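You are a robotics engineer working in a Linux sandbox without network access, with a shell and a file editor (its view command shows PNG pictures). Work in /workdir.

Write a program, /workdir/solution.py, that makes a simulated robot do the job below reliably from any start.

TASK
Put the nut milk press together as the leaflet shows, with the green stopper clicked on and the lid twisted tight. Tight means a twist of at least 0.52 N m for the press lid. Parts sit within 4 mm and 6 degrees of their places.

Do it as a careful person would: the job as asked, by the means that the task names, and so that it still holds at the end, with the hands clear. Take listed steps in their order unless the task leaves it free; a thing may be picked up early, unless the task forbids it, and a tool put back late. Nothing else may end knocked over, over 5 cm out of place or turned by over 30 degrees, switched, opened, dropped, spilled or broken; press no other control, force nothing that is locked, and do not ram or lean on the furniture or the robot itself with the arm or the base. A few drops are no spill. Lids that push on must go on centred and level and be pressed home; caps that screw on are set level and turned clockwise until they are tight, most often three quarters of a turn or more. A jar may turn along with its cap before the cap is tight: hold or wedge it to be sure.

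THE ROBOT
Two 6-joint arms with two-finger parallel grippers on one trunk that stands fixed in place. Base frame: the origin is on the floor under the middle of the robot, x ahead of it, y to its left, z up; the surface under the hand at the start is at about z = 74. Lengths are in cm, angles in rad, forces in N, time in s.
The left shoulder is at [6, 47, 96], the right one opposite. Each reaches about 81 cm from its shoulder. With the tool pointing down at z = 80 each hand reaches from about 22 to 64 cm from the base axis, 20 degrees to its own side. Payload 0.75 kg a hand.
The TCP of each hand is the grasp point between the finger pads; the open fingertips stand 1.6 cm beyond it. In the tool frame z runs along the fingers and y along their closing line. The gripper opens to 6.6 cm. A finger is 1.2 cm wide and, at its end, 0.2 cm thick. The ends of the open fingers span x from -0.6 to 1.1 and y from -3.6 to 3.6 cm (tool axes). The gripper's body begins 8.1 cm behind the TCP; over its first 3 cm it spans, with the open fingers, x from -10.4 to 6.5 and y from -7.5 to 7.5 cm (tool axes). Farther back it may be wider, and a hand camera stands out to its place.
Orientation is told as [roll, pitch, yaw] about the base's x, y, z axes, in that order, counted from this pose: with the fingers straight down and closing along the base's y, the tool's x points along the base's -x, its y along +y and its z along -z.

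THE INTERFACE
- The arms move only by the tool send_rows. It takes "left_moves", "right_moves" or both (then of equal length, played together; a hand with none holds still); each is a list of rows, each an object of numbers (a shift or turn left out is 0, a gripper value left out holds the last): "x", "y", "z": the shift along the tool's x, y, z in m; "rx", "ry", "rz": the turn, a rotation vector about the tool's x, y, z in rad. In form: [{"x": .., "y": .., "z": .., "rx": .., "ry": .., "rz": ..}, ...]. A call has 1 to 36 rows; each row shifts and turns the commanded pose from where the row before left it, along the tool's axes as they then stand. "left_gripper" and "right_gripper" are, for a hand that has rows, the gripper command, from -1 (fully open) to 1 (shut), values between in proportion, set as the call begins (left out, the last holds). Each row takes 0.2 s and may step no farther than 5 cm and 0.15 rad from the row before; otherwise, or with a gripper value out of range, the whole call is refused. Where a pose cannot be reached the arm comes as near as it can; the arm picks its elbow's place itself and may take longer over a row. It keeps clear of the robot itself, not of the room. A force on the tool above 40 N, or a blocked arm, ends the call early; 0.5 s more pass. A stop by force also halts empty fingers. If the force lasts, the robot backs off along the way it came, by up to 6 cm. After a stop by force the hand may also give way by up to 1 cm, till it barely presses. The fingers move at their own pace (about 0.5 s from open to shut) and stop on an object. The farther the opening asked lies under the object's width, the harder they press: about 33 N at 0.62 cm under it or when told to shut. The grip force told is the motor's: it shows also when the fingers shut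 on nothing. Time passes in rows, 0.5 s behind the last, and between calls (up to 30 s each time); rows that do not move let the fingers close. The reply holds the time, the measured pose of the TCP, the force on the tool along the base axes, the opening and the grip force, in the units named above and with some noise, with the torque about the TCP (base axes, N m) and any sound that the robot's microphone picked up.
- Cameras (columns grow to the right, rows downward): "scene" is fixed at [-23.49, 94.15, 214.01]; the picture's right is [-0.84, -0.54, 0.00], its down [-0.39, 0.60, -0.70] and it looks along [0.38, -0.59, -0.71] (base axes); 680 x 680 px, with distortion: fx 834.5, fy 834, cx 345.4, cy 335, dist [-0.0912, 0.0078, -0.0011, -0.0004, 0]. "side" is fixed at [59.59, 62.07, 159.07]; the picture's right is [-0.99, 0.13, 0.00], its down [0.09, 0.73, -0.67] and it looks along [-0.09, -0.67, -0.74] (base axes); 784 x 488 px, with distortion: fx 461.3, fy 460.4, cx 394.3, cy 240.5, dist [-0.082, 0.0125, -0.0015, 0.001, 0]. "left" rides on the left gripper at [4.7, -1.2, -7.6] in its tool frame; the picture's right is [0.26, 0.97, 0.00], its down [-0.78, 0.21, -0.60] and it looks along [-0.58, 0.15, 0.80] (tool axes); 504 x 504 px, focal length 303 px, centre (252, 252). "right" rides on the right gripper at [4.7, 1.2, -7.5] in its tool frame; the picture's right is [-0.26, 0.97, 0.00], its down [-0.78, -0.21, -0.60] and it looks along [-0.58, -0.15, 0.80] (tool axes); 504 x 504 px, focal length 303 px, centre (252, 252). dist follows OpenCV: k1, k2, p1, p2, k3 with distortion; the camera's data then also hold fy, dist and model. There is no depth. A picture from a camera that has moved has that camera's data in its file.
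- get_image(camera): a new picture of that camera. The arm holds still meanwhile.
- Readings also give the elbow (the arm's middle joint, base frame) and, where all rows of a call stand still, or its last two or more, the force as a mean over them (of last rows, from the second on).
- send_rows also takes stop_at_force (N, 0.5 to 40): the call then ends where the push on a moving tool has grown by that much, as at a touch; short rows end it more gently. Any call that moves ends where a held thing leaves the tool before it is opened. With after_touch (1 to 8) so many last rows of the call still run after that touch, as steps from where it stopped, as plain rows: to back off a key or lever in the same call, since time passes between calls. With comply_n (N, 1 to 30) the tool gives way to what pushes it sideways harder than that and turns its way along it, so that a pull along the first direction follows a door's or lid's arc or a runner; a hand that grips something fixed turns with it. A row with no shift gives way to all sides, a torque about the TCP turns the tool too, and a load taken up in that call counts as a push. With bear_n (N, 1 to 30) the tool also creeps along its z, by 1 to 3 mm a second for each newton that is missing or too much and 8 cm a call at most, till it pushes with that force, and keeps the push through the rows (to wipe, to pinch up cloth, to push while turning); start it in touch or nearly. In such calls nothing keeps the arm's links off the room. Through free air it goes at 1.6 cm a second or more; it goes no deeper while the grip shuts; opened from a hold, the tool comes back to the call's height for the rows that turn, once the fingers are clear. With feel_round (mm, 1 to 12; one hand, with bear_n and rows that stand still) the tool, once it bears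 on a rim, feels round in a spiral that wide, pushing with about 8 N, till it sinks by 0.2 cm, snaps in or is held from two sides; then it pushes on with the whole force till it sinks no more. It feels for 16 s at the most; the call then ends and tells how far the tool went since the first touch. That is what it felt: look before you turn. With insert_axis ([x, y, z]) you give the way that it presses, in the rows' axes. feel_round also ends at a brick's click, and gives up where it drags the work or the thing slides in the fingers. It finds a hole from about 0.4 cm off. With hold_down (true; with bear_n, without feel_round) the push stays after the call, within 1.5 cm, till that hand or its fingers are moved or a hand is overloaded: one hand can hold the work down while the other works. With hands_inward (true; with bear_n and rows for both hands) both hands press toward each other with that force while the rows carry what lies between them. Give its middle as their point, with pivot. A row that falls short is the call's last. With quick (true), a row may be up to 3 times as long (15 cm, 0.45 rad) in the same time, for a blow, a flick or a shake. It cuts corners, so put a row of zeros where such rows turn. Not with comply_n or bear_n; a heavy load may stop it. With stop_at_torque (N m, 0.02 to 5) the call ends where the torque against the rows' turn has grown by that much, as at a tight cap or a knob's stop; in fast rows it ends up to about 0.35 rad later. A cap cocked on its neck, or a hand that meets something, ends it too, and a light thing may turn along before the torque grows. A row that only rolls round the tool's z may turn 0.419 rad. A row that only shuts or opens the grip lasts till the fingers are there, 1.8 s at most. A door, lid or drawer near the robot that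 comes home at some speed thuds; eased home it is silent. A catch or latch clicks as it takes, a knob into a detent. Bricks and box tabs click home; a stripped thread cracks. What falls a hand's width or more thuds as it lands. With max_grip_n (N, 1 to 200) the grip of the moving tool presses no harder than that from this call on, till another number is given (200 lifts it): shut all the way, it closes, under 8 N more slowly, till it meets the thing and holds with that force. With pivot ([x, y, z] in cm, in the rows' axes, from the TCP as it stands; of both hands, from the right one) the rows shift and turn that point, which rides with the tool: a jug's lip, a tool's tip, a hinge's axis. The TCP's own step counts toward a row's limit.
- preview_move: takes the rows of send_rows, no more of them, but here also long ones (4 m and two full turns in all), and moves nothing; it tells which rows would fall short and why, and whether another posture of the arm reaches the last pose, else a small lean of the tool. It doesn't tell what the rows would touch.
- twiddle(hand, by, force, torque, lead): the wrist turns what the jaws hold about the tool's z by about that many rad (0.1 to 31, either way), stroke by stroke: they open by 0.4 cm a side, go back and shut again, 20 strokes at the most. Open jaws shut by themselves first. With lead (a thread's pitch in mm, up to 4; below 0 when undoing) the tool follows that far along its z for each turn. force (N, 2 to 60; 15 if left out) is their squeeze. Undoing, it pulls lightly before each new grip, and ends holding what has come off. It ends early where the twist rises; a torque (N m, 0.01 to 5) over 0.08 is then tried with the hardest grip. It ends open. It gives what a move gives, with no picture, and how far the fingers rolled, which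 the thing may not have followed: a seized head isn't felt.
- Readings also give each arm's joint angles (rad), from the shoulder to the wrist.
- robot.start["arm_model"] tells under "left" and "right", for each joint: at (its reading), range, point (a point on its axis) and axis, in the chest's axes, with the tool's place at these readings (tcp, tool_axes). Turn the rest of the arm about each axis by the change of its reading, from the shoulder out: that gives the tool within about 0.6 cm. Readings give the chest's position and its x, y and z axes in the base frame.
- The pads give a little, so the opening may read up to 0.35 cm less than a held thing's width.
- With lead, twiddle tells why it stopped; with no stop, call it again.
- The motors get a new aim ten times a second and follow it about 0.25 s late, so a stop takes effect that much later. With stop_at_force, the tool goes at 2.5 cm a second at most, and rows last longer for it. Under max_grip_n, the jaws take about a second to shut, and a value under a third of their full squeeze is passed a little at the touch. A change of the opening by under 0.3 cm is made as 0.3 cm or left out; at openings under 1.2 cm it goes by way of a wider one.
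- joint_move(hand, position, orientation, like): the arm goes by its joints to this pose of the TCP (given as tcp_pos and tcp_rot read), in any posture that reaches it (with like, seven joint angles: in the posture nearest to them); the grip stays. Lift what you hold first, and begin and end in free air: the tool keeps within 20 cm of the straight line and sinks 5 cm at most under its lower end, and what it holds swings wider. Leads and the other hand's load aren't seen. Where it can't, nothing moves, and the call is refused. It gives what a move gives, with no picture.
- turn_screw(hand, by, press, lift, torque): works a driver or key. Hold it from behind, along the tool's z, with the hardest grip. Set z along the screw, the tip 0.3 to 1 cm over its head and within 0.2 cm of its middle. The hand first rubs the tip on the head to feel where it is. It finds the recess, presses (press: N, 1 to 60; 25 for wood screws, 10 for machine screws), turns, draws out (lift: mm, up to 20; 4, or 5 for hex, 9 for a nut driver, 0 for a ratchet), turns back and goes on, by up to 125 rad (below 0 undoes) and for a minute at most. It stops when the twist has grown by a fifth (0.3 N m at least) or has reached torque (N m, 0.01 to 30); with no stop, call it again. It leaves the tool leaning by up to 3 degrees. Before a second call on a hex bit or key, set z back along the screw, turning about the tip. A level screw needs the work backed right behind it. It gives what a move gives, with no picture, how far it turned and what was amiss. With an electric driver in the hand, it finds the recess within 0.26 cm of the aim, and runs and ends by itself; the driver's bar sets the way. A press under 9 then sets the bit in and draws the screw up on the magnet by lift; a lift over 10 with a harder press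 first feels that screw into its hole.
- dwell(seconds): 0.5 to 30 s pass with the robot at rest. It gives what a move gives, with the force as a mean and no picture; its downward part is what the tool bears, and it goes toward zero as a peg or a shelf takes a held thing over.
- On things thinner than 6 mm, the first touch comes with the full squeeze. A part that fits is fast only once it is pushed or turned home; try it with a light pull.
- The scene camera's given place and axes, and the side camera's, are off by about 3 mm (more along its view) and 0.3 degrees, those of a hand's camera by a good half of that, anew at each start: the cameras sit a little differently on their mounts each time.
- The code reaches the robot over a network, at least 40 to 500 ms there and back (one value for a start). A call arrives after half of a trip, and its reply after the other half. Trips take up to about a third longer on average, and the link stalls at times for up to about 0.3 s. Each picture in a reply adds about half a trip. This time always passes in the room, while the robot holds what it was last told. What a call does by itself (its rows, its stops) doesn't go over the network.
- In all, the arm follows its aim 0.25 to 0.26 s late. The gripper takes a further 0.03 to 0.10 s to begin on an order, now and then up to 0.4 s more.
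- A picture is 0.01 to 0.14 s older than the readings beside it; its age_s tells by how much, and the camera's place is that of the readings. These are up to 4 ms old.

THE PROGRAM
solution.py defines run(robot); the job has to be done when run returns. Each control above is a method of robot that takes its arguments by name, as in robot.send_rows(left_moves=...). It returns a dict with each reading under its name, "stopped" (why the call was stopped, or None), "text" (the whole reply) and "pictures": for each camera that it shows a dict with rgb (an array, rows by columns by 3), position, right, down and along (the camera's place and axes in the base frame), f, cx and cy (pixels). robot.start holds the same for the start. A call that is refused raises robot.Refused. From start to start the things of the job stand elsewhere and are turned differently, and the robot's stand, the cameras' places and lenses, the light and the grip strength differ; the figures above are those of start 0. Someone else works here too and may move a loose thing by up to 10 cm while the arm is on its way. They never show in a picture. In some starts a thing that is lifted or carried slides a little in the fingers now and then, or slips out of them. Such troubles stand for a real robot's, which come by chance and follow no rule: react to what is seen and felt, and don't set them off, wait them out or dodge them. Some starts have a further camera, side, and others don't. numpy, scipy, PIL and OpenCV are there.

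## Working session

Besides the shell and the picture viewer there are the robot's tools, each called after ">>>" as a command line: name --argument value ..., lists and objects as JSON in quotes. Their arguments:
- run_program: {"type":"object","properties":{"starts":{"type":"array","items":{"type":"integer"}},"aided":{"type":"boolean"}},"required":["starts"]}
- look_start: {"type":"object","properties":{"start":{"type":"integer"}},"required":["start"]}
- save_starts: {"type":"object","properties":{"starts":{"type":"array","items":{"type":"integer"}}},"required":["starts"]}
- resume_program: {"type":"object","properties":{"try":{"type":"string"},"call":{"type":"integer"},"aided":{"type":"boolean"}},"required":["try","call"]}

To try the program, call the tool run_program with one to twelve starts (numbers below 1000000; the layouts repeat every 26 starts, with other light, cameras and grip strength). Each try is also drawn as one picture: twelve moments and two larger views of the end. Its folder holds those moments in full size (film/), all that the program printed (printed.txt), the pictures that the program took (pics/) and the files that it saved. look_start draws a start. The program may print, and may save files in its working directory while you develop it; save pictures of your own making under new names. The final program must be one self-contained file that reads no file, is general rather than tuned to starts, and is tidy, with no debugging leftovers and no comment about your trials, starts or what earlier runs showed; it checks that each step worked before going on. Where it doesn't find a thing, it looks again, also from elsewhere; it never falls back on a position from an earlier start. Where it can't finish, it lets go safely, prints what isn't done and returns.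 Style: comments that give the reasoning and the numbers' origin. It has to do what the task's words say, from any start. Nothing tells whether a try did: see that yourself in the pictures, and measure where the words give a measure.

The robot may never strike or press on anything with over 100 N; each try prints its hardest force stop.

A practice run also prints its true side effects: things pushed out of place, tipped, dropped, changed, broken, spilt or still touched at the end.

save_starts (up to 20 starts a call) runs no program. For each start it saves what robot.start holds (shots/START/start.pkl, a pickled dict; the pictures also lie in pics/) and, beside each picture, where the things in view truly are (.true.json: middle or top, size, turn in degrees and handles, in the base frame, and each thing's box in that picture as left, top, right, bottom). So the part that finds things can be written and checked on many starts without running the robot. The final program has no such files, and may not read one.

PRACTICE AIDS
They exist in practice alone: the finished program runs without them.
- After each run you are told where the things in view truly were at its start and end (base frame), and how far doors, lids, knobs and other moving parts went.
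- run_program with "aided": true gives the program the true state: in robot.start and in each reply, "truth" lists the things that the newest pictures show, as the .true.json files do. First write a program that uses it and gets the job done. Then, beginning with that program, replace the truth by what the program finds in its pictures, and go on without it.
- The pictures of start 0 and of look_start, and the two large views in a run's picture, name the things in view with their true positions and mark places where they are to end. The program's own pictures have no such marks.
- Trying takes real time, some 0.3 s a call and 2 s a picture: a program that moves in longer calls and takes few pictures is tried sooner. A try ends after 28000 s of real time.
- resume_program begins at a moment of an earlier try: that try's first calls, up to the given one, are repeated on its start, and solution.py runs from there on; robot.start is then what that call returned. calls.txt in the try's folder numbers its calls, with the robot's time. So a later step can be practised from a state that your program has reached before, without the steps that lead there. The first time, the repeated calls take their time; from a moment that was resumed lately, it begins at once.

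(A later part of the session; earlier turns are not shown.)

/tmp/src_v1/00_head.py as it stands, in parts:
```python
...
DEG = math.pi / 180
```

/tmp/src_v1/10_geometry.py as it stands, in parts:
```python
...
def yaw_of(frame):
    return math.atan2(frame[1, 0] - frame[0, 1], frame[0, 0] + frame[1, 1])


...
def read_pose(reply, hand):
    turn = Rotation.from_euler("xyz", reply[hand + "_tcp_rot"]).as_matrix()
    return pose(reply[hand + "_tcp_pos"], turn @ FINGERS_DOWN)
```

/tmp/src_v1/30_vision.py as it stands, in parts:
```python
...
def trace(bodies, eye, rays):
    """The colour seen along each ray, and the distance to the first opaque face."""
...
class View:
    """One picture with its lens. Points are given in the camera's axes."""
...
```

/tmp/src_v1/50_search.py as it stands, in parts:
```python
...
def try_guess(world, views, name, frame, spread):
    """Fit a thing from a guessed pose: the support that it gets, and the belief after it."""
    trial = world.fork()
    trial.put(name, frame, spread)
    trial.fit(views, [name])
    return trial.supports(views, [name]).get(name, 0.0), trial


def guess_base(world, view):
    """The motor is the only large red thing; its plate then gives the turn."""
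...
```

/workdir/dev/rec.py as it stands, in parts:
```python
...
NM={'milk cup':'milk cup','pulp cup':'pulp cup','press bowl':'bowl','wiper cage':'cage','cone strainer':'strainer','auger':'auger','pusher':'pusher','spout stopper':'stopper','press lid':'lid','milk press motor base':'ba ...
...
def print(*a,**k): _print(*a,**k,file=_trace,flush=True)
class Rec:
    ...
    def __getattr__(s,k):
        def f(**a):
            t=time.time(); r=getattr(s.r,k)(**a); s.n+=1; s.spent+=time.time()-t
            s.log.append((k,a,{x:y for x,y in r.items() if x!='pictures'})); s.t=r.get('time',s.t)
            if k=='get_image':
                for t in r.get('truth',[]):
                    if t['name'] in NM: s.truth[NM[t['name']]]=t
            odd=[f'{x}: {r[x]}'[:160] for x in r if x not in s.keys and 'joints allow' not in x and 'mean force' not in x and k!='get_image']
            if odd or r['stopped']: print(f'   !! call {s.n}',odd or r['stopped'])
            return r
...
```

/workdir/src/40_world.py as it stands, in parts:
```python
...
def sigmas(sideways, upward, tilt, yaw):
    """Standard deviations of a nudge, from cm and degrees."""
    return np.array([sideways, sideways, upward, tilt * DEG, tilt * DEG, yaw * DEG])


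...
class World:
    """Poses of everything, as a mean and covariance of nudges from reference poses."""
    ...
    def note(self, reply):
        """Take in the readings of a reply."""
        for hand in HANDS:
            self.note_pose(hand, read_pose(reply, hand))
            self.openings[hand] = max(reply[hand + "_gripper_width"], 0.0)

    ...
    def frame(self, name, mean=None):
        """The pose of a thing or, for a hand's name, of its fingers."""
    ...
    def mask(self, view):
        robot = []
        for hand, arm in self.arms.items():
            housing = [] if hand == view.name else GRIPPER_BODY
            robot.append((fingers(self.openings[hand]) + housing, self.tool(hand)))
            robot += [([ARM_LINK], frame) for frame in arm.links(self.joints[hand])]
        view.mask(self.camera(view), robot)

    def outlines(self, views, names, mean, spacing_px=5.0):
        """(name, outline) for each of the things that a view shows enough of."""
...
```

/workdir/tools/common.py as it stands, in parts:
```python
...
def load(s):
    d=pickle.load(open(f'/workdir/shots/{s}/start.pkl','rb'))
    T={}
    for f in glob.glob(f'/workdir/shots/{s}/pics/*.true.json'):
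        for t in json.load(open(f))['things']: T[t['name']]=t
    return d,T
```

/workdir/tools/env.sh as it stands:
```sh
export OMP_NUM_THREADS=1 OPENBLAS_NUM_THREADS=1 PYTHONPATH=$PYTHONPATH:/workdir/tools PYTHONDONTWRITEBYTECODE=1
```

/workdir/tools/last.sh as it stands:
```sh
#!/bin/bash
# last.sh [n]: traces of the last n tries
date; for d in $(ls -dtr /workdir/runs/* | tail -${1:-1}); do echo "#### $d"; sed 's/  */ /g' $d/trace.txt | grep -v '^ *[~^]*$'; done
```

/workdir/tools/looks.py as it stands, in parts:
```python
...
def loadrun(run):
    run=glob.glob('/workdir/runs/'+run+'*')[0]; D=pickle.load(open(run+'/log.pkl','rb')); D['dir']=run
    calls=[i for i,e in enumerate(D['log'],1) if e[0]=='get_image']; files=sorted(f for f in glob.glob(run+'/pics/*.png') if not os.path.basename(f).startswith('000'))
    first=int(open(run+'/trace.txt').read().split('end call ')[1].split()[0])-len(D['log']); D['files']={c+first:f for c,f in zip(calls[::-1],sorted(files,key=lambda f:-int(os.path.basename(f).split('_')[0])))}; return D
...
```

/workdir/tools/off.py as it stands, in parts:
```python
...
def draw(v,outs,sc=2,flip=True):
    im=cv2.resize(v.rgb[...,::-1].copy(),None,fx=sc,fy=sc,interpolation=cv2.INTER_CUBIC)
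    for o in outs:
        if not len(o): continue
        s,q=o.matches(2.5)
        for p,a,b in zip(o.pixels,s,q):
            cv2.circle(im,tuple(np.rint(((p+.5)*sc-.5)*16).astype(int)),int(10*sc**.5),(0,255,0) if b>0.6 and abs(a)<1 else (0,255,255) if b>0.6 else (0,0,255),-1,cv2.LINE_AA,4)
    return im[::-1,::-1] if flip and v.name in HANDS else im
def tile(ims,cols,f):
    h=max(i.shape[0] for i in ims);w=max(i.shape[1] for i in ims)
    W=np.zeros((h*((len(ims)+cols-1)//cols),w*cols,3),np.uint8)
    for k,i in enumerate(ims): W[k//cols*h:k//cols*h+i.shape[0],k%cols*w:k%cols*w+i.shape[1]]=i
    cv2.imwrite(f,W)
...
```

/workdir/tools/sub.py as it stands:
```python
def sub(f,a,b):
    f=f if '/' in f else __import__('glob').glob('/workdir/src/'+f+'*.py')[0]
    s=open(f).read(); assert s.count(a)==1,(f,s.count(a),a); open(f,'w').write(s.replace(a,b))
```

```bash
cd /workdir; cat > tools/brief.sh <<'P'
#!/bin/bash
# brief.sh n [pattern]
tools/last.sh $1 | grep -E "${2:-^####|^end|!!|Fitting|Error|Trouble|UTC}" | grep -v "it sank and bears" | cut -c1-${W:-200}
P
chmod +x tools/brief.sh; tools/brief.sh 4
```

```text
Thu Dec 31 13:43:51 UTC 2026
#### /workdir/runs/015_start2
Fitting the bowl: the bowl does not sit in its place.
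Fitting the bowl: the bowl does not sit in its place.
Fitting the bowl: the bowl does not sit in its place.
Fitting the bowl: the bowl does not sit in its place.
Fitting the bowl: the bowl does not sit in its place.
 raise Trouble(f"the {name} could not be fitted")
<run_path>.Trouble: the bowl could not be fitted
end call 287 t 501 cpu 77 wall 619 in calls 520
#### /workdir/runs/015_start0
Fitting the stopper: the stopper does not sit in its place.
 !! call 254 ['the right tool went since the first touch: [0.03, -0.08, -0.38]']
 !! call 298 ['the right tool went since the first touch: [0.04, -0.06, -0.43]']
Fitting the stopper: the stopper does not click on.
 !! call 311 ['stops so far: 1, the hardest at 40 N', 'stopped in row 8 (right hand): the force on the tool passed its limit at 40 N (the readings are from after the stop); the commanded pose is now t
Fitting the stopper: the right arm's move ended early (stopped in row 8 (right hand): the force on the tool passed its limit at 40 N (the readings are from after the stop); the commanded pose is now t
 !! call 312 ['stops so far: 1, the hardest at 40 N']
 !! call 313 ['stops so far: 1, the hardest at 40 N']
 !! call 314 ['stops so far: 1, the hardest at 40 N']
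 !! call 315 ['stops so far: 1, the hardest at 40 N']
 !! call 316 ['stops so far: 1, the hardest at 40 N']
 !! call 317 ['stops so far: 1, the hardest at 40 N']
 !! call 319 ['stops so far: 1, the hardest at 40 N']
 !! call 320 ['stops so far: 1, the hardest at 40 N']
 !! call 321 ['stops so far: 1, the hardest at 40 N']
 !! call 322 ['stops so far: 1, the hardest at 40 N']
 !! call 323 ['stops so far: 1, the hardest at 40 N']
 !! call 324 ['stops so far: 1, the hardest at 40 N']
 !! call 325 ['stops so far: 2, the hardest at 40 N', 'stopped in row 3 (right hand): the force on the tool passed its limit at 40 N (the readings are from after the stop); the commanded pose is now t
 !! call 326 ['stops so far: 2, the hardest at 40 N']
 !! call 327 ['stops so far: 2, the hardest at 40 N']
 !! call 328 ['stops so far: 2, the hardest at 40 N']
 !! call 329 ['stops so far: 2, the hardest at 40 N']
 !! call 330 ['stops so far: 2, the hardest at 40 N']
 !! call 334 ['stops so far: 2, the hardest at 40 N']
 !! call 338 ['stops so far: 2, the hardest at 40 N']
 !! call 339 ['stops so far: 2, the hardest at 40 N']
Fitting the stopper: no hand can get at the stopper.
 !! call 345 ['stops so far: 2, the hardest at 40 N']
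 !! call 346 ['stops so far: 2, the hardest at 40 N']
 !! call 347 ['stops so far: 2, the hardest at 40 N']
 !! call 348 ['stops so far: 2, the hardest at 40 N']
 !! call 349 ['stops so far: 2, the hardest at 40 N']
 !! call 350 ['stops so far: 2, the hardest at 40 N']
 !! call 351 ['stops so far: 2, the hardest at 40 N']
 !! call 352 ['stops so far: 2, the hardest at 40 N']
 !! call 353 ['stops so far: 2, the hardest at 40 N']
 !! call 354 ['stops so far: 2, the hardest at 40 N']
 !! call 358 ['stops so far: 2, the hardest at 40 N']
 !! call 359 ['stops so far: 2, the hardest at 40 N']
 !! call 363 ['stops so far: 2, the hardest at 40 N']
 !! call 364 ['stops so far: 2, the hardest at 40 N']
Fitting the stopper: no hand can get at the stopper.
 raise Trouble(f"the {name} could not be fitted")
<run_path>.Trouble: the stopper could not be fitted
end call 369 t 772 cpu 79 wall 1229 in calls 1128
#### /workdir/runs/015_start3
 !! call 161 ['the right tool went since the first touch: [-0.34, -0.16, -0.13]']
 !! call 162 ['the right tool went since the first touch: [-0.16, -0.05, -0.03]']
 !! call 163 ['the right tool went since the first touch: [0.05, 0.05, -0.02]']
Fitting the stopper: the stopper does not sit in its place.
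Fitting the stopper: the stopper does not click on.
 !! call 282 ['right hand out of reach, approached as far as the arm can: row 7 (row 7: joint 6 at its end (1 is at the shoulder); short by 0.4 cm and 0.035 rad)']
Fitting the stopper: the right arm's move ended early (out of reach).
 !! call 295 ['stops so far: 1, the hardest at 44 N', 'stopped in row 3 (right hand): the force on the tool passed its limit at 44 N (the readings are from after the stop); the commanded pose is now t
 !! call 296 ['stops so far: 1, the hardest at 44 N']
 !! call 297 ['stops so far: 1, the hardest at 44 N']
 !! call 298 ['stops so far: 1, the hardest at 44 N']
 !! call 299 ['stops so far: 1, the hardest at 44 N']
 !! call 300 ['stops so far: 1, the hardest at 44 N']
 !! call 301 ['stops so far: 1, the hardest at 44 N']
 !! call 305 ['stops so far: 1, the hardest at 44 N']
 !! call 306 ['stops so far: 1, the hardest at 44 N']
 !! call 310 ['stops so far: 1, the hardest at 44 N']
 !! call 311 ['stops so far: 1, the hardest at 44 N']
Fitting the stopper: no hand can get at the stopper.
 !! call 317 ['stops so far: 1, the hardest at 44 N']
 !! call 318 ['stops so far: 1, the hardest at 44 N']
 !! call 319 ['stops so far: 1, the hardest at 44 N']
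 !! call 320 ['stops so far: 1, the hardest at 44 N']
 !! call 321 ['stops so far: 1, the hardest at 44 N']
 !! call 322 ['stops so far: 1, the hardest at 44 N']
 !! call 323 ['stops so far: 1, the hardest at 44 N']
 !! call 324 ['stops so far: 1, the hardest at 44 N']
 !! call 325 ['stops so far: 1, the hardest at 44 N']
 !! call 326 ['stops so far: 1, the hardest at 44 N']
 !! call 330 ['stops so far: 1, the hardest at 44 N']
 !! call 331 ['stops so far: 1, the hardest at 44 N']
 !! call 335 ['stops so far: 1, the hardest at 44 N']
 !! call 336 ['stops so far: 1, the hardest at 44 N']
Fitting the stopper: no hand can get at the stopper.
 raise Trouble(f"the {name} could not be fitted")
<run_path>.Trouble: the stopper could not be fitted
end call 341 t 754 cpu 74 wall 1302 in calls 1206
#### /workdir/runs/015_start1
 !! call 80 ['stopped in row 4 (left hand): the held thing left the tool; the commanded pose is now the measured one']
Fitting the bowl: the left arm's move ended early (stopped in row 4 (left hand): the held thing left the tool; the commanded pose is now the measured one).
 !! call 186 ['the right tool went since the first touch: [-0.12, -0.19, -0.02]']
 !! call 187 ['the right tool went since the first touch: [0.39, 0.34, -0.25]']
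 !! call 188 ['the right tool went since the first touch: [-0.1, 0.04, -0.02]']
 !! call 195 ['the right tool went since the first touch: [-0.02, -0.01, -0.1]']
 !! call 196 ['the right tool went since the first touch: [0.21, 0.09, -0.09]']
 !! call 197 ['the right tool went since the first touch: [-0.06, -0.06, -0.05]']
 !! call 206 ['the right tool went since the first touch: [-0.12, -0.17, -0.1]']
 !! call 207 ['the right tool went since the first touch: [0.42, 0.35, -0.1]']
 !! call 208 ['the right tool went since the first touch: [-0.1, 0.04, -0.07]']
 !! call 218 ['the right tool went since the first touch: [-0.01, 0.16, -0.17]']
 !! call 219 ['the right tool went since the first touch: [0.36, 0.22, -0.14]']
 !! call 226 ['the right tool went since the first touch: [-0.07, -0.27, 0.0]']
 !! call 227 ['the right tool went since the first touch: [-0.03, 0.21, -0.02]']
 !! call 228 ['the right tool went since the first touch: [0.1, 0.09, -0.02]']
Fitting the stopper: the stopper does not click on.
 !! call 281 ['the right tool went since the first touch: [0.07, 0.04, -0.22]']
 !! call 282 ['the right tool went since the first touch: [-0.04, -0.01, -0.05]']
 !! call 290 ['the right tool went since the first touch: [-0.37, -0.35, -0.08]']
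 !! call 291 ['the right tool went since the first touch: [0.43, 0.37, -0.03]']
 !! call 292 ['the right tool went since the first touch: [-0.16, 0.03, -0.07]']
 !! call 302 ['the right tool went since the first touch: [0.1, 0.09, -0.19]']
 !! call 303 ['the right tool went since the first touch: [0.13, 0.16, -0.19]']
 !! call 315 ['the right tool went since the first touch: [0.0, 0.15, -0.21]']
 !! call 316 ['the right tool went since the first touch: [-0.15, 0.09, 0.0]']
 !! call 327 ['the right tool went since the first touch: [-0.3, -0.32, -0.04]']
 !! call 328 ['the right tool went since the first touch: [0.21, -0.02, 0.0]']
Fitting the stopper: the stopper does not click on.
 !! call 383 ['the right tool went since the first touch: [-0.39, -0.11, -0.1]']
 !! call 384 ['the right tool went since the first touch: [-0.27, -0.11, -0.03]']
 !! call 385 ['the right tool went since the first touch: [0.34, 0.17, -0.01]']
 !! call 394 ['the right tool went since the first touch: [0.0, 0.0, -0.09]']
 !! call 395 ['the right tool went since the first touch: [0.01, 0.01, -0.03]']
 !! call 396 ['the right tool went since the first touch: [-0.05, 0.01, -0.02]']
 !! call 403 ['the right tool went since the first touch: [-0.05, -0.04, -0.07]']
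 !! call 404 ['the right tool went since the first touch: [-0.45, -0.15, -0.03]']
Fitting the stopper: the stopper does not sit in its place.
 !! call 504 ['the right tool went since the first touch: [-0.12, -0.16, -0.75]']
Fitting the stopper: the stopper does not click on.
Fitting the stopper: the stopper is not where it was.
 raise Trouble(f"the {name} could not be fitted")
<run_path>.Trouble: the stopper could not be fitted
end call 533 t 1523 cpu 106 wall 3187 in calls 3060
```

```bash
cd /workdir; . tools/env.sh; python3 - <<'P'
from sub import sub
f='/workdir/dev/rec.py'
sub(f,"'mean force' not in x and","'mean force' not in x and 'so far' not in x and")
sub(f,"[:160]",".replace('; the commanded pose is now the measured one','').replace('tool went since the first touch','went').replace('and bears again, or is held from two sides','')[:130]")
P
t(){ sed 's/  */ /g; s/; the commanded pose is now the measured one//; s/the right tool went since the first touch//; s/stopped in row . (right hand): it sank and bears again, or is held from two sides/SANK/' runs/$1/trace.txt; }; t 015_start0 | awk '/== stopper/{p=1} p{print} /Fitting/{if(p)exit}' | tail -16 | cut -c1-170; echo; t 015_start3 | awk '/== stopper/{p=1} p{print} /Fitting/{if(p)exit}' | tail -22| cut -c1-170; echo;  t 015_start2 | awk '/== bowl/{p=1} p{print} /Fitting/{if(p)exit}' | cut -c1-170
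```

```text
 [172] settle x1 [ 0.02 -0.04 -0.2 ]
 [173] settle x1 [ 0.12 -0.06 0.28]
 [174] grip left 0.51 F 33.1
 [177 t341 L42] refine stopper 0.76 stopper: err [-0.32 -0.06 -0.1 ] tilt 3.2/4 | bowl: err [-0.35 -0.35 -0.48] tilt 0.2/5 yaw -90.4/-92.0
 [183] settle x6 [-0.21 0.16 -0.74]
 [184] lower [-0.18 0.16 -0.35] [-0.2, 0.8, 9.8] h 0.49
 !! call 185 [': [0.19, 0.07, 0.09]', 'SANK']
 [185] feel 3 [-0.04 0.16 0.58]
 [188 t375 L43] refine stopper 0.66 stopper: err [-0.4 -0.05 -0.12] tilt 2.9/6 | bowl: err [-0.26 -0.25 -0.38] tilt 0.2/4 yaw -90.4/-91.0
 [193] settle x5 [-0.08 0.09 -0.11]
 [194] lower [-0.1 0.11 0.22] [-3.7, -1.3, 9.8] h 1.08
 !! call 195 [': [-0.08, -0.02, -0.73]', 'heard: snap', 'SANK']
 [195] feel 3 [-0.22 0.11 0.33]
 [206 t416 L44] refine stopper 0.71 stopper: err [-0.44 -0.09 0.03] tilt 9.1/9 | bowl: err [-0.05 -0.05 -0.78] tilt 0.2/9 yaw -90.4/-96.0
 SEAT stopper True [-0.87 -0.09 1.08] true [54.5, -15.8, 87.9]
Fitting the stopper: the stopper does not sit in its place.

 [149] settle x1 [0.03 0.07 0.08]
 [150] settle x1 [ 0.04 -0.02 -0.13]
 [151] grip left 0.28 F 30.9
 [154 t289 L36] refine stopper 0.82 stopper: err [ 0.11 0.11 -0.04] tilt 0.4/0 | bowl: err [ 0.2 0.06 -0.06] tilt 0.5/1 yaw -89.1/-89.0
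 [159] settle x5 [ 0.02 -0.1 0.05]
 [160] lower [-0.03 0. -0.28] [-2.5, -3.2, 0.4] h 0.57
 !! call 161 [': [-0.34, -0.16, -0.13]']
 [161] feel 3 [-0.3 -0.12 0.1 ]
 !! call 162 [': [-0.16, -0.05, -0.03]']
 [162] feel 26 [-0.3 -0.13 0.03]
 !! call 163 [': [0.05, 0.05, -0.02]']
 [163] feel 30 [-0.33 -0.11 0.01]
 [166 t362 L37] refine stopper 0.76 stopper: err [ 0.19 0.08 -0.05] tilt 1.8/1 | bowl: err [ 0.39 0.26 -0.16] tilt 0.6/2 yaw -89.3/-90.0
 [169] settle x3 [0.03 0.03 0.05]
 [170] lower [-0. 0.01 0.16] [-0.8, -2.0, 2.8] h 1.01
 !! call 171 [': [-0.12, -0.01, -0.82]', 'SANK']
 [171] feel 3 [-0.11 -0.01 0.2 ]
 !! call 172 [': [-0.03, -0.03, -0.24]', 'heard: snap', 'SANK']
 [172] feel 26 [-0.01 -0.02 -0.09]
 [183 t412 L38] refine stopper 0.83 stopper: err [0.18 0.12 0.01] tilt 8.8/9 | bowl: err [ 0.6 0.16 -0.76] tilt 0.6/9 yaw -89.3/-96.0
 SEAT stopper True [-1.18 -0.06 0.94] true [54.2, -0.8, 87.9]
Fitting the stopper: the stopper does not sit in its place.

== bowl call 70 t 142 cpu 31
 plan bowl: left cost 3.6 heading 15 lean 35 side 1 last True
 [74 t149 L22] refine bowl 0.70 bowl: err [-0.3 0.07 -0. ] tilt 0.0/0 yaw -93.1/-93.0 | 
 [77 t153 L23] refine bowl 0.55 bowl: err [-0.34 0.06 0. ] tilt 0.0/0 yaw -93.2/-93.0 | 
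 [79] settle x2 [-0.07 -0.04 -0.11]
 [80] settle x1 [0.04 0.01 0.09]
 [81] grip left 0.28 F 33.1
 [83 t164 L24] refine bowl 0.53 bowl: err [-0.28 0.03 0.05] tilt 0.4/0 yaw -95.9/-96.0 | 
 [88 t176 L25] refine bowl 0.65 bowl: err [-0.29 0.02 -0.03] tilt 0.5/1 yaw -123.2/-123.0 | base: err [-0.25 -0.06 0. ] tilt 0.0/0
 [90] settle x2 [ 0.07 0.07 -0.07]
 [92 t183 L26] refine bowl 0.61 bowl: err [-0.25 -0.08 0. ] tilt 0.2/0 yaw -121.7/-122.0 | base: err [-0.26 -0.06 -0. ] tilt 0.0/0
 [97] settle x5 [-0.09 0.03 -0.2 ]
 [98] lower [ 0.1 -0.12 0.45] [4.2, -4.8, -1.5] h 3.07
 [99] lower [ 0.02 -0.05 0.05] [0.0, 0.3, -2.4] h 2.36
 [100] lower [-0.05 -0.03 -0.16] [-4.6, 4.7, -1.7] h 1.24
 [101] lower [ 0.08 -0.08 0.72] [-1.5, 1.6, 5.0] h 0.74
 [102] lower [ 0.19 -0.15 0.96] [-1.6, 1.3, 8.0] h 0.66
 [108 t209 L27] refine bowl 0.57 bowl: err [-0.25 -0.05 -0.08] tilt 0.2/0 yaw -122.6/-122.0 | base: err [-0.27 -0.05 -0.01] tilt 0.0/0
 SEAT bowl True [ 0.11 -0.09 0.7 ] true [55.6, -2.1, 88.3]
Fitting the bowl: the bowl does not sit in its place.
```

```bash
cd /workdir; . tools/env.sh; SC=0.9 COLS=4 python3 tools/looks.py 015_start0 41 42 44; cp /tmp/o.png /tmp/o1.png; SC=0.9 COLS=4 python3 tools/looks.py 015_start2 26; python3 - <<'P'
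import cv2,numpy as np
a=cv2.imread('/tmp/o1.png');b=cv2.imread('/tmp/o.png'); a[-b.shape[0]:,-b.shape[1]:]=b; cv2.imwrite('/tmp/o.png',a)
P
cat > tools/calls.py <<'P'
from looks import *
D=loadrun(sys.argv[1]); first=int(open(D['dir']+'/trace.txt').read().split('end call ')[1].split()[0])-len(D['log'])
for i,(k,a,r) in enumerate(D['log'],first+1):
    if int(sys.argv[2])<=i<=int(sys.argv[3]):
        if k=='get_image':
            T=[(t['centre'],t['yaw'],t['tilt']) for t in r.get('truth',[]) if NM.get(t['name']) in sys.argv[4:]]
            if T: print(i,'  pic',a['camera'],T)
            continue
        h='left' if 'left_moves' in a else 'right'; T=read_pose(r,h)
        print(i,h[0],len(a[h+'_moves']),np.array(r[h+'_tcp_pos']),(np.array(r[h+'_tcp_rot'])/DEG).round(1),'F',np.array(r[h+'_force']),'w',r[h+'_gripper_width'],*[f'{x}={np.round(y,2)}' for x,y in a.items() if 'moves' not in x and 'axis' not in x])
P
python3 tools/calls.py 015_start0 170 177 bowl;python3 tools/calls.py 015_start0 195 205 bowl; python3 tools/calls.py 015_start3 150 154 bowl; python3 tools/calls.py 015_start3 172 183 bowl
```

```text
170 l 1 [43.04 -3.02 99.94] [  0.7 -42.2 -54.5] F [-1.5  1.4  0.4] w 1.86 left_gripper=0.42
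171 l 19 [57.52 -1.78 94.9 ] [  1.2 -51.  -32.8] F [-0.4 -0.1  0.6] w 1.86
172 l 4 [57.55 -2.01 93.43] [  1.  -50.5 -32.9] F [-1.6  2.   1.3] w 1.86
173 l 8 [57.65 -2.01 91.4 ] [  1.1 -51.  -32.8] F [ 0.1 -1.7  1.1] w 1.86
174 l 1 [57.68 -1.98 91.37] [ -1.1 -51.1 -29.9] F [-2.6  1.   6.4] w 0.51 left_gripper=1.0
175 l 10 [57.66 -1.52 91.41] [ -0.7 -50.5 -29.9] F [ 7.9 -7.1 13.6] w 0.38
176   pic left [([55.5, -6.6, 88.0], -92.0, 5)]
177   pic right [([55.5, -6.6, 88.0], -92.0, 5)]
195 r 2 [ 55.11 -15.64  88.63] [  0.9 -13.4  42.3] F [-3.  -2.2  4.4] w 1.65 bear_n=3 feel_round=4
196 r 1 [ 55.11 -15.63  88.64] [  0.9 -13.4  42.3] F [-1.2 -1.1 -0.2] w 2.65 right_gripper=0.21
197 r 4 [ 55.15 -15.61  93.06] [  0.8 -14.3  42.4] F [ 0.9  1.3 -2.3] w 2.65
198 l 18 [58.01 -2.22 92.89] [ -1.  -53.3 -30.1] F [ 2.6 -1.5 -7. ] w 0.38
199 l 1 [58.19 -2.49 96.67] [ -5.5 -56.7 -25.7] F [ 1.3 -0.9 -1.7] w 1.3 left_gripper=0.61
200 l 10 [ 58.13  -2.21 105.62] [-14.3 -61.4 -16.5] F [ 1.4 -1.9 -1. ] w 1.3
201 l 9 [41.9  -1.09 98.17] [  0.8 -41.6 -54.3] F [-0.2  0.2  0.7] w 1.3
202 l 1 [41.91 -1.05 97.96] [  0.8 -41.4 -54.3] F [-0.1 -0.2  1.5] w 6.56 left_gripper=-1.0
203 r 8 [ 49.79 -18.73  92.52] [  3.  -30.9  28.1] F [ 4.1  2.3 -1.4] w 2.65
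204 r 1 [ 49.8  -18.75  92.52] [  3.1 -31.3  28. ] F [ 2.1  1.2 -1.2] w 6.56 right_gripper=-1.0
205   pic left [([55.2, -6.9, 88.3], -96.0, 9)]
150 l 8 [56.83 13.16 90.73] [  2.2 -25.3 -19.7] F [ 1.2 -0.3  0.6] w 1.93
151 l 1 [56.8  13.11 90.65] [  2.1 -25.3 -19.7] F [-1.4  0.8  2.9] w 0.28 left_gripper=1.0
152 l 6 [56.64 13.36 90.66] [  2.1 -24.9 -19.1] F [ 7.7 -4.8 12.8] w 0.32
153   pic left [([55.4, 8.2, 87.6], -89.0, 1)]
154   pic right [([55.4, 8.2, 87.6], -89.0, 1)]
172 r 2 [55.41 -1.08 87.94] [ -1.3 -37.4  45.2] F [-2.5 -1.8  3.4] w 1.65 bear_n=26 feel_round=4
173 r 1 [55.42 -1.11 87.94] [ -1.5 -37.3  45.2] F [-2.7 -1.5 -1.4] w 2.66 right_gripper=0.21
174 r 4 [55.45 -1.   92.34] [ -1.7 -38.2  45.4] F [ 0.8  0.9 -2.3] w 2.66
175 l 14 [57.24 12.66 92.89] [  1.5 -28.5 -19.6] F [ 0.4 -0.3 -4.6] w 0.35
176 l 1 [57.59 12.53 93.98] [  0.5 -30.  -17.8] F [-0.5 -0.7 -1.8] w 1.36 left_gripper=0.61
177 l 7 [ 57.97  12.36 100.9 ] [ -1.6 -34.2 -15.7] F [ 0.7 -0.3 -1.6] w 1.36
178 l 6 [ 41.73  10.02 101.38] [  2.6 -30.2 -48.1] F [ 2.2 -3.2 -0.1] w 1.36
179 l 1 [ 41.65  10.04 101.37] [  2.5 -30.1 -48.3] F [ 1.4 -2.8  1. ] w 6.61 left_gripper=-1.0
180 r 3 [50.76 -4.8  92.61] [  0.  -30.2  43.5] F [4.8 4.1 0.3] w 2.66
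181 r 1 [50.6  -4.83 92.51] [  0.1 -29.8  43.4] F [-0.2 -0.9 -1.1] w 6.54 right_gripper=-1.0
182   pic left [([55.0, 8.1, 88.3], -96.0, 9)]
183   pic right [([55.0, 8.1, 88.3], -96.0, 9)]
```

View /tmp/o.png

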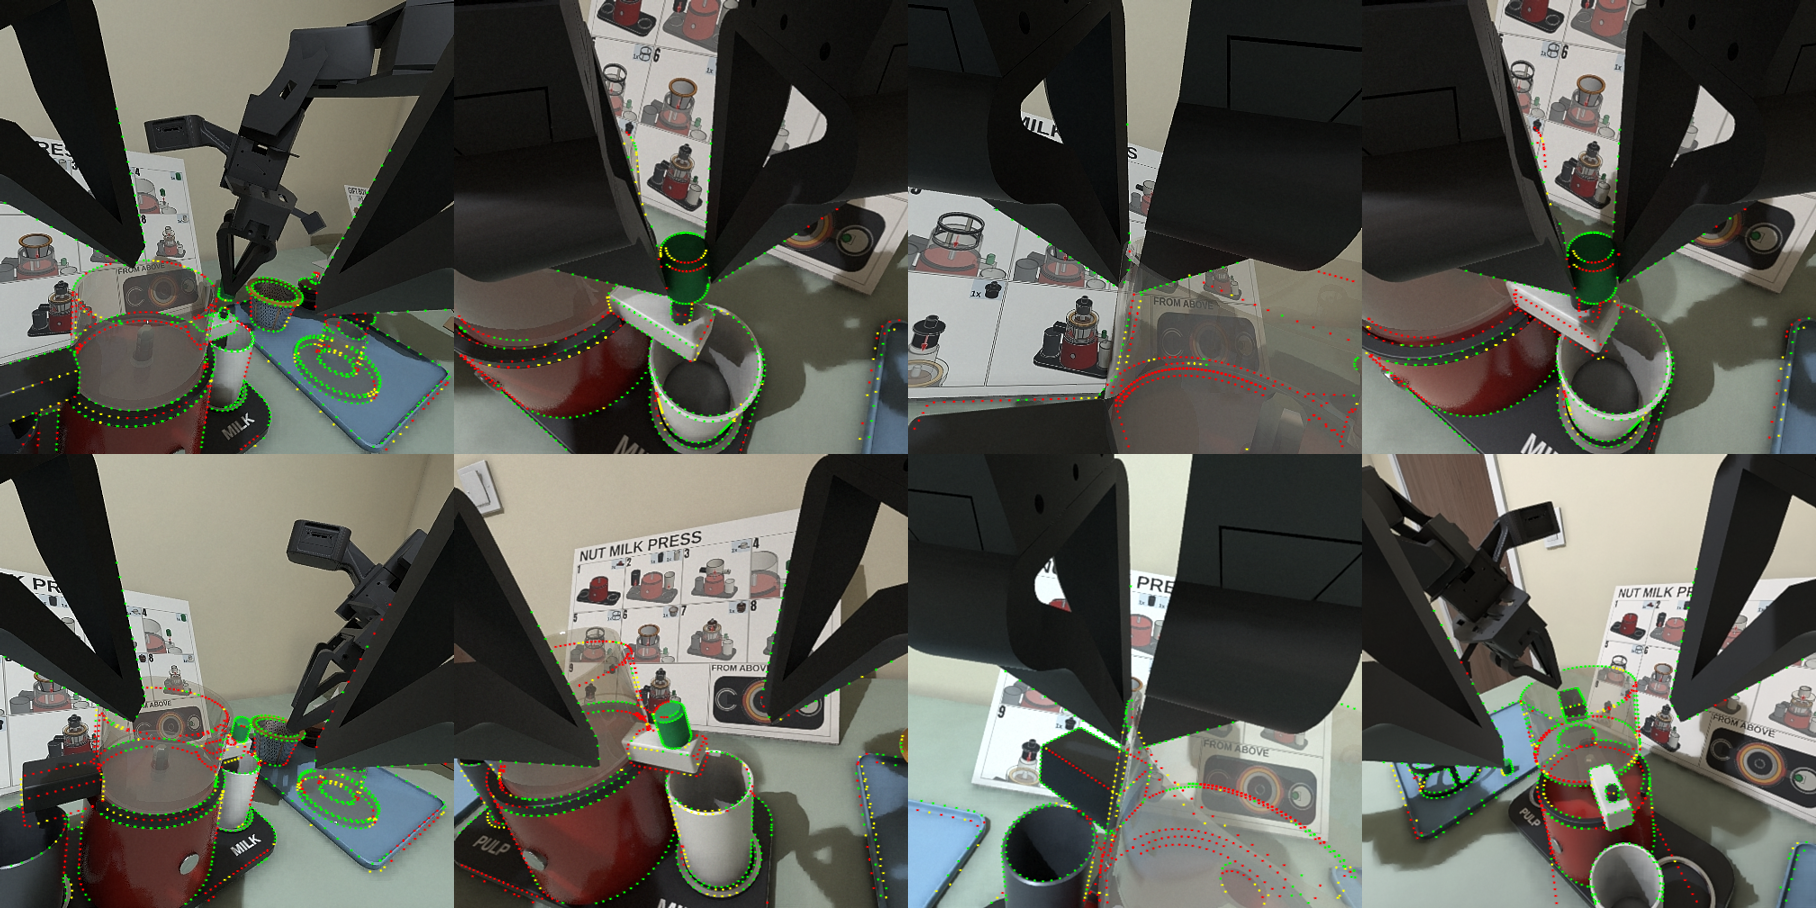

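```bash
cd /workdir; . tools/env.sh; ls runs/015_start2/pics | head -16 | tr '\n' ' '; cat > tools/replay.py <<'P'
from looks import *
class Replay:
    """Gives a run's pictures back in order, each with the readings of its time."""
    class Refused(Exception): pass
    def __init__(s,run): s.D=loadrun(run); s.start=s.D['start']; s.calls=sorted(s.D['files'])
    def view(s,c,w=None):
        f=s.D['files'][c]; k,a,r=s.D['log'][c-1]; m=json.load(open(f[:-4]+'.json'))
        v=View(a['camera'],dict(m,rgb=cv2.imread(f)[...,::-1])); v.truth=r.get('truth')
        if w: w.note(r); w.mask(v)
        return v
P
cat > /tmp/t.py <<'P'
from replay import *
ims=[]
for run in ('015_start2',):
    R=Replay(run); w=World(R.start); V=[R.view(c,w) for c in R.calls[:len(w.fixed_cameras)+2]]
    for v in V[:len(w.fixed_cameras)]:
        g=guess_base(w,v); s,t=try_guess(w,[v],'base',g,sigmas(3.0, 0.03, 0.05, 5.0)); print(run,v.name,g[:3,3],yaw_of(g)/DEG,s,yaw_of(t.frame('base'))/DEG)
        ims.append(draw(v,[o for n,o in t.outlines([v],['base'],t.mean)],1.3))
tile(ims,2,'/tmp/o.png')
P
python3 /tmp/t.py; grep -h "plan bowl\|plan.*cup" runs/015*/trace.txt | head -20; grep -A12 "== bowl" runs/015_start1/trace.txt | sed 's/  */ /g' | cut -c1-150;  grep -A7 "Fitting the bowl" runs/015_start1/trace.txt | sed 's/  */ /g' | cut -c1-150
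```

```text
000_left.json 000_left.png 000_right.json 000_right.png 000_scene.json 000_scene.png 000_side.json 000_side.png 004_scene.json 004_scene.png 005_side.json 005_side.png 006_left.json 006_left.png 007_right.json 007_right.png  plan pulp cup: left cost 1.8 heading 15 lean 30 side 1 last True
 plan milk cup: right cost 0.5 heading 0 lean 10 side 1 last True
 plan bowl: left cost 0.5 heading -60 lean 10 side -1 last False
 plan bowl: right cost 1.3 heading 60 lean 25 side 1 last True
 plan pulp cup: left cost 0.5 heading 0 lean 10 side 1 last True
 plan milk cup: right cost 3.5 heading 60 lean 40 side 1 last True
 plan bowl: left cost 0.7 heading 0 lean 15 side 1 last True
 plan bowl: left cost 0.7 heading 0 lean 15 side 1 last True
 plan bowl: left cost 0.7 heading 0 lean 15 side 1 last True
 plan pulp cup: left cost 4.7 heading -45 lean 40 side 1 last True
 plan milk cup: right cost 0.4 heading 15 lean 10 side 1 last True
 plan bowl: left cost 3.6 heading 15 lean 35 side 1 last True
 plan bowl: right cost 2.3 heading 60 lean 35 side 1 last True
 plan bowl: right cost 2.3 heading 60 lean 35 side 1 last True
 plan bowl: right cost 2.3 heading 60 lean 35 side 1 last True
 plan bowl: right cost 2.3 heading 60 lean 35 side 1 last True
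 plan pulp cup: left cost 0.5 heading 0 lean 10 side 1 last True
 plan milk cup: right cost 2.0 heading -15 lean 30 side 1 last True
 plan bowl: left cost 1.3 heading -15 lean 25 side 1 last True
== bowl call 67 t 114 cpu 33
 plan bowl: left cost 0.7 heading 0 lean 15 side 1 last True
 [71 t120 L22] refine bowl 0.66 bowl: err [0.08 0.04 0.02] tilt 0.0/0 yaw -89.8/-90.0 | 
 [74 t124 L23] refine bowl 0.64 bowl: err [0.05 0.06 0.02] tilt 0.0/0 yaw -89.8/-90.0 | 
 [75] settle x1 [-0.02 -0.09 -0.01]
 [76] settle x1 [ 0.02 -0.05 -0.02]
 [77] grip left 0.28 F 33.1
 [79 t131 L24] refine bowl 0.63 bowl: err [-0.02 0.03 0.11] tilt 0.4/0 yaw -90.0/-90.0 | 
 !! call 80 ['stopped in row 4 (left hand): the held thing left the tool; the commanded pose is now the measured one']
Fitting the bowl: the left arm's move ended early (stopped in row 4 (left hand): the held thing left the tool; the commanded pose is now the measured 
 [93 t149 L25] search bowl 1.00 bowl: err [0.05 0.01 0.02] tilt 0.0/0 yaw -93.5/-94.0 | 
 plan bowl: left cost 0.7 heading 0 lean 15 side 1 last True
 [97 t156 L26] refine bowl 0.14 bowl: err [1.35 2.71 0.02] tilt 0.0/0 yaw -93.5/-93.0 | 
Fitting the bowl: the left arm's move ended early (stopped in row 4 (left hand): the held thing left the tool; the commanded pose is now the measured 
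 [93 t149 L25] search bowl 1.00 bowl: err [0.05 0.01 0.02] tilt 0.0/0 yaw -93.5/-94.0 | 
 plan bowl: left cost 0.7 heading 0 lean 15 side 1 last True
 [97 t156 L26] refine bowl 0.14 bowl: err [1.35 2.71 0.02] tilt 0.0/0 yaw -93.5/-93.0 | 
 [99 t156 L27] search bowl 1.00 bowl: err [0.02 0.01 0.03] tilt 0.0/0 yaw -93.0/-93.0 | 
 plan bowl: left cost 0.7 heading 0 lean 15 side 1 last True
 [103 t161 L28] refine bowl 0.59 bowl: err [0.01 0. 0.03] tilt 0.0/0 yaw -93.0/-93.0 | 
 [106 t165 L29] refine bowl 0.57 bowl: err [0. 0.03 0.03] tilt 0.0/0 yaw -93.1/-93.0 | Traceback (most recent call last):
  File "/tmp/t.py", line 4, in <module>
    R=Replay(run); w=World(R.start); V=[R.view(c,w) for c in R.calls[:len(w.fixed_cameras)+2]]
                                        ~~~~~~^^^^^
  File "/workdir/tools/replay.py", line 9, in view
    if w: w.note(r); w.mask(v)
          ~~~~~~^^^
  File "/tmp/sol_3724.py", line 704, in note
    self.note_pose(hand, read_pose(reply, hand))
                         ~~~~~~~~~^^^^^^^^^^^^^
  File "/tmp/sol_3724.py", line 176, in read_pose
    turn = Rotation.from_euler("xyz", reply[hand + "_tcp_rot"]).as_matrix()
                                      ~~~~~^^^^^^^^^^^^^^^^^^^
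KeyError: 'left_tcp_rot'
```

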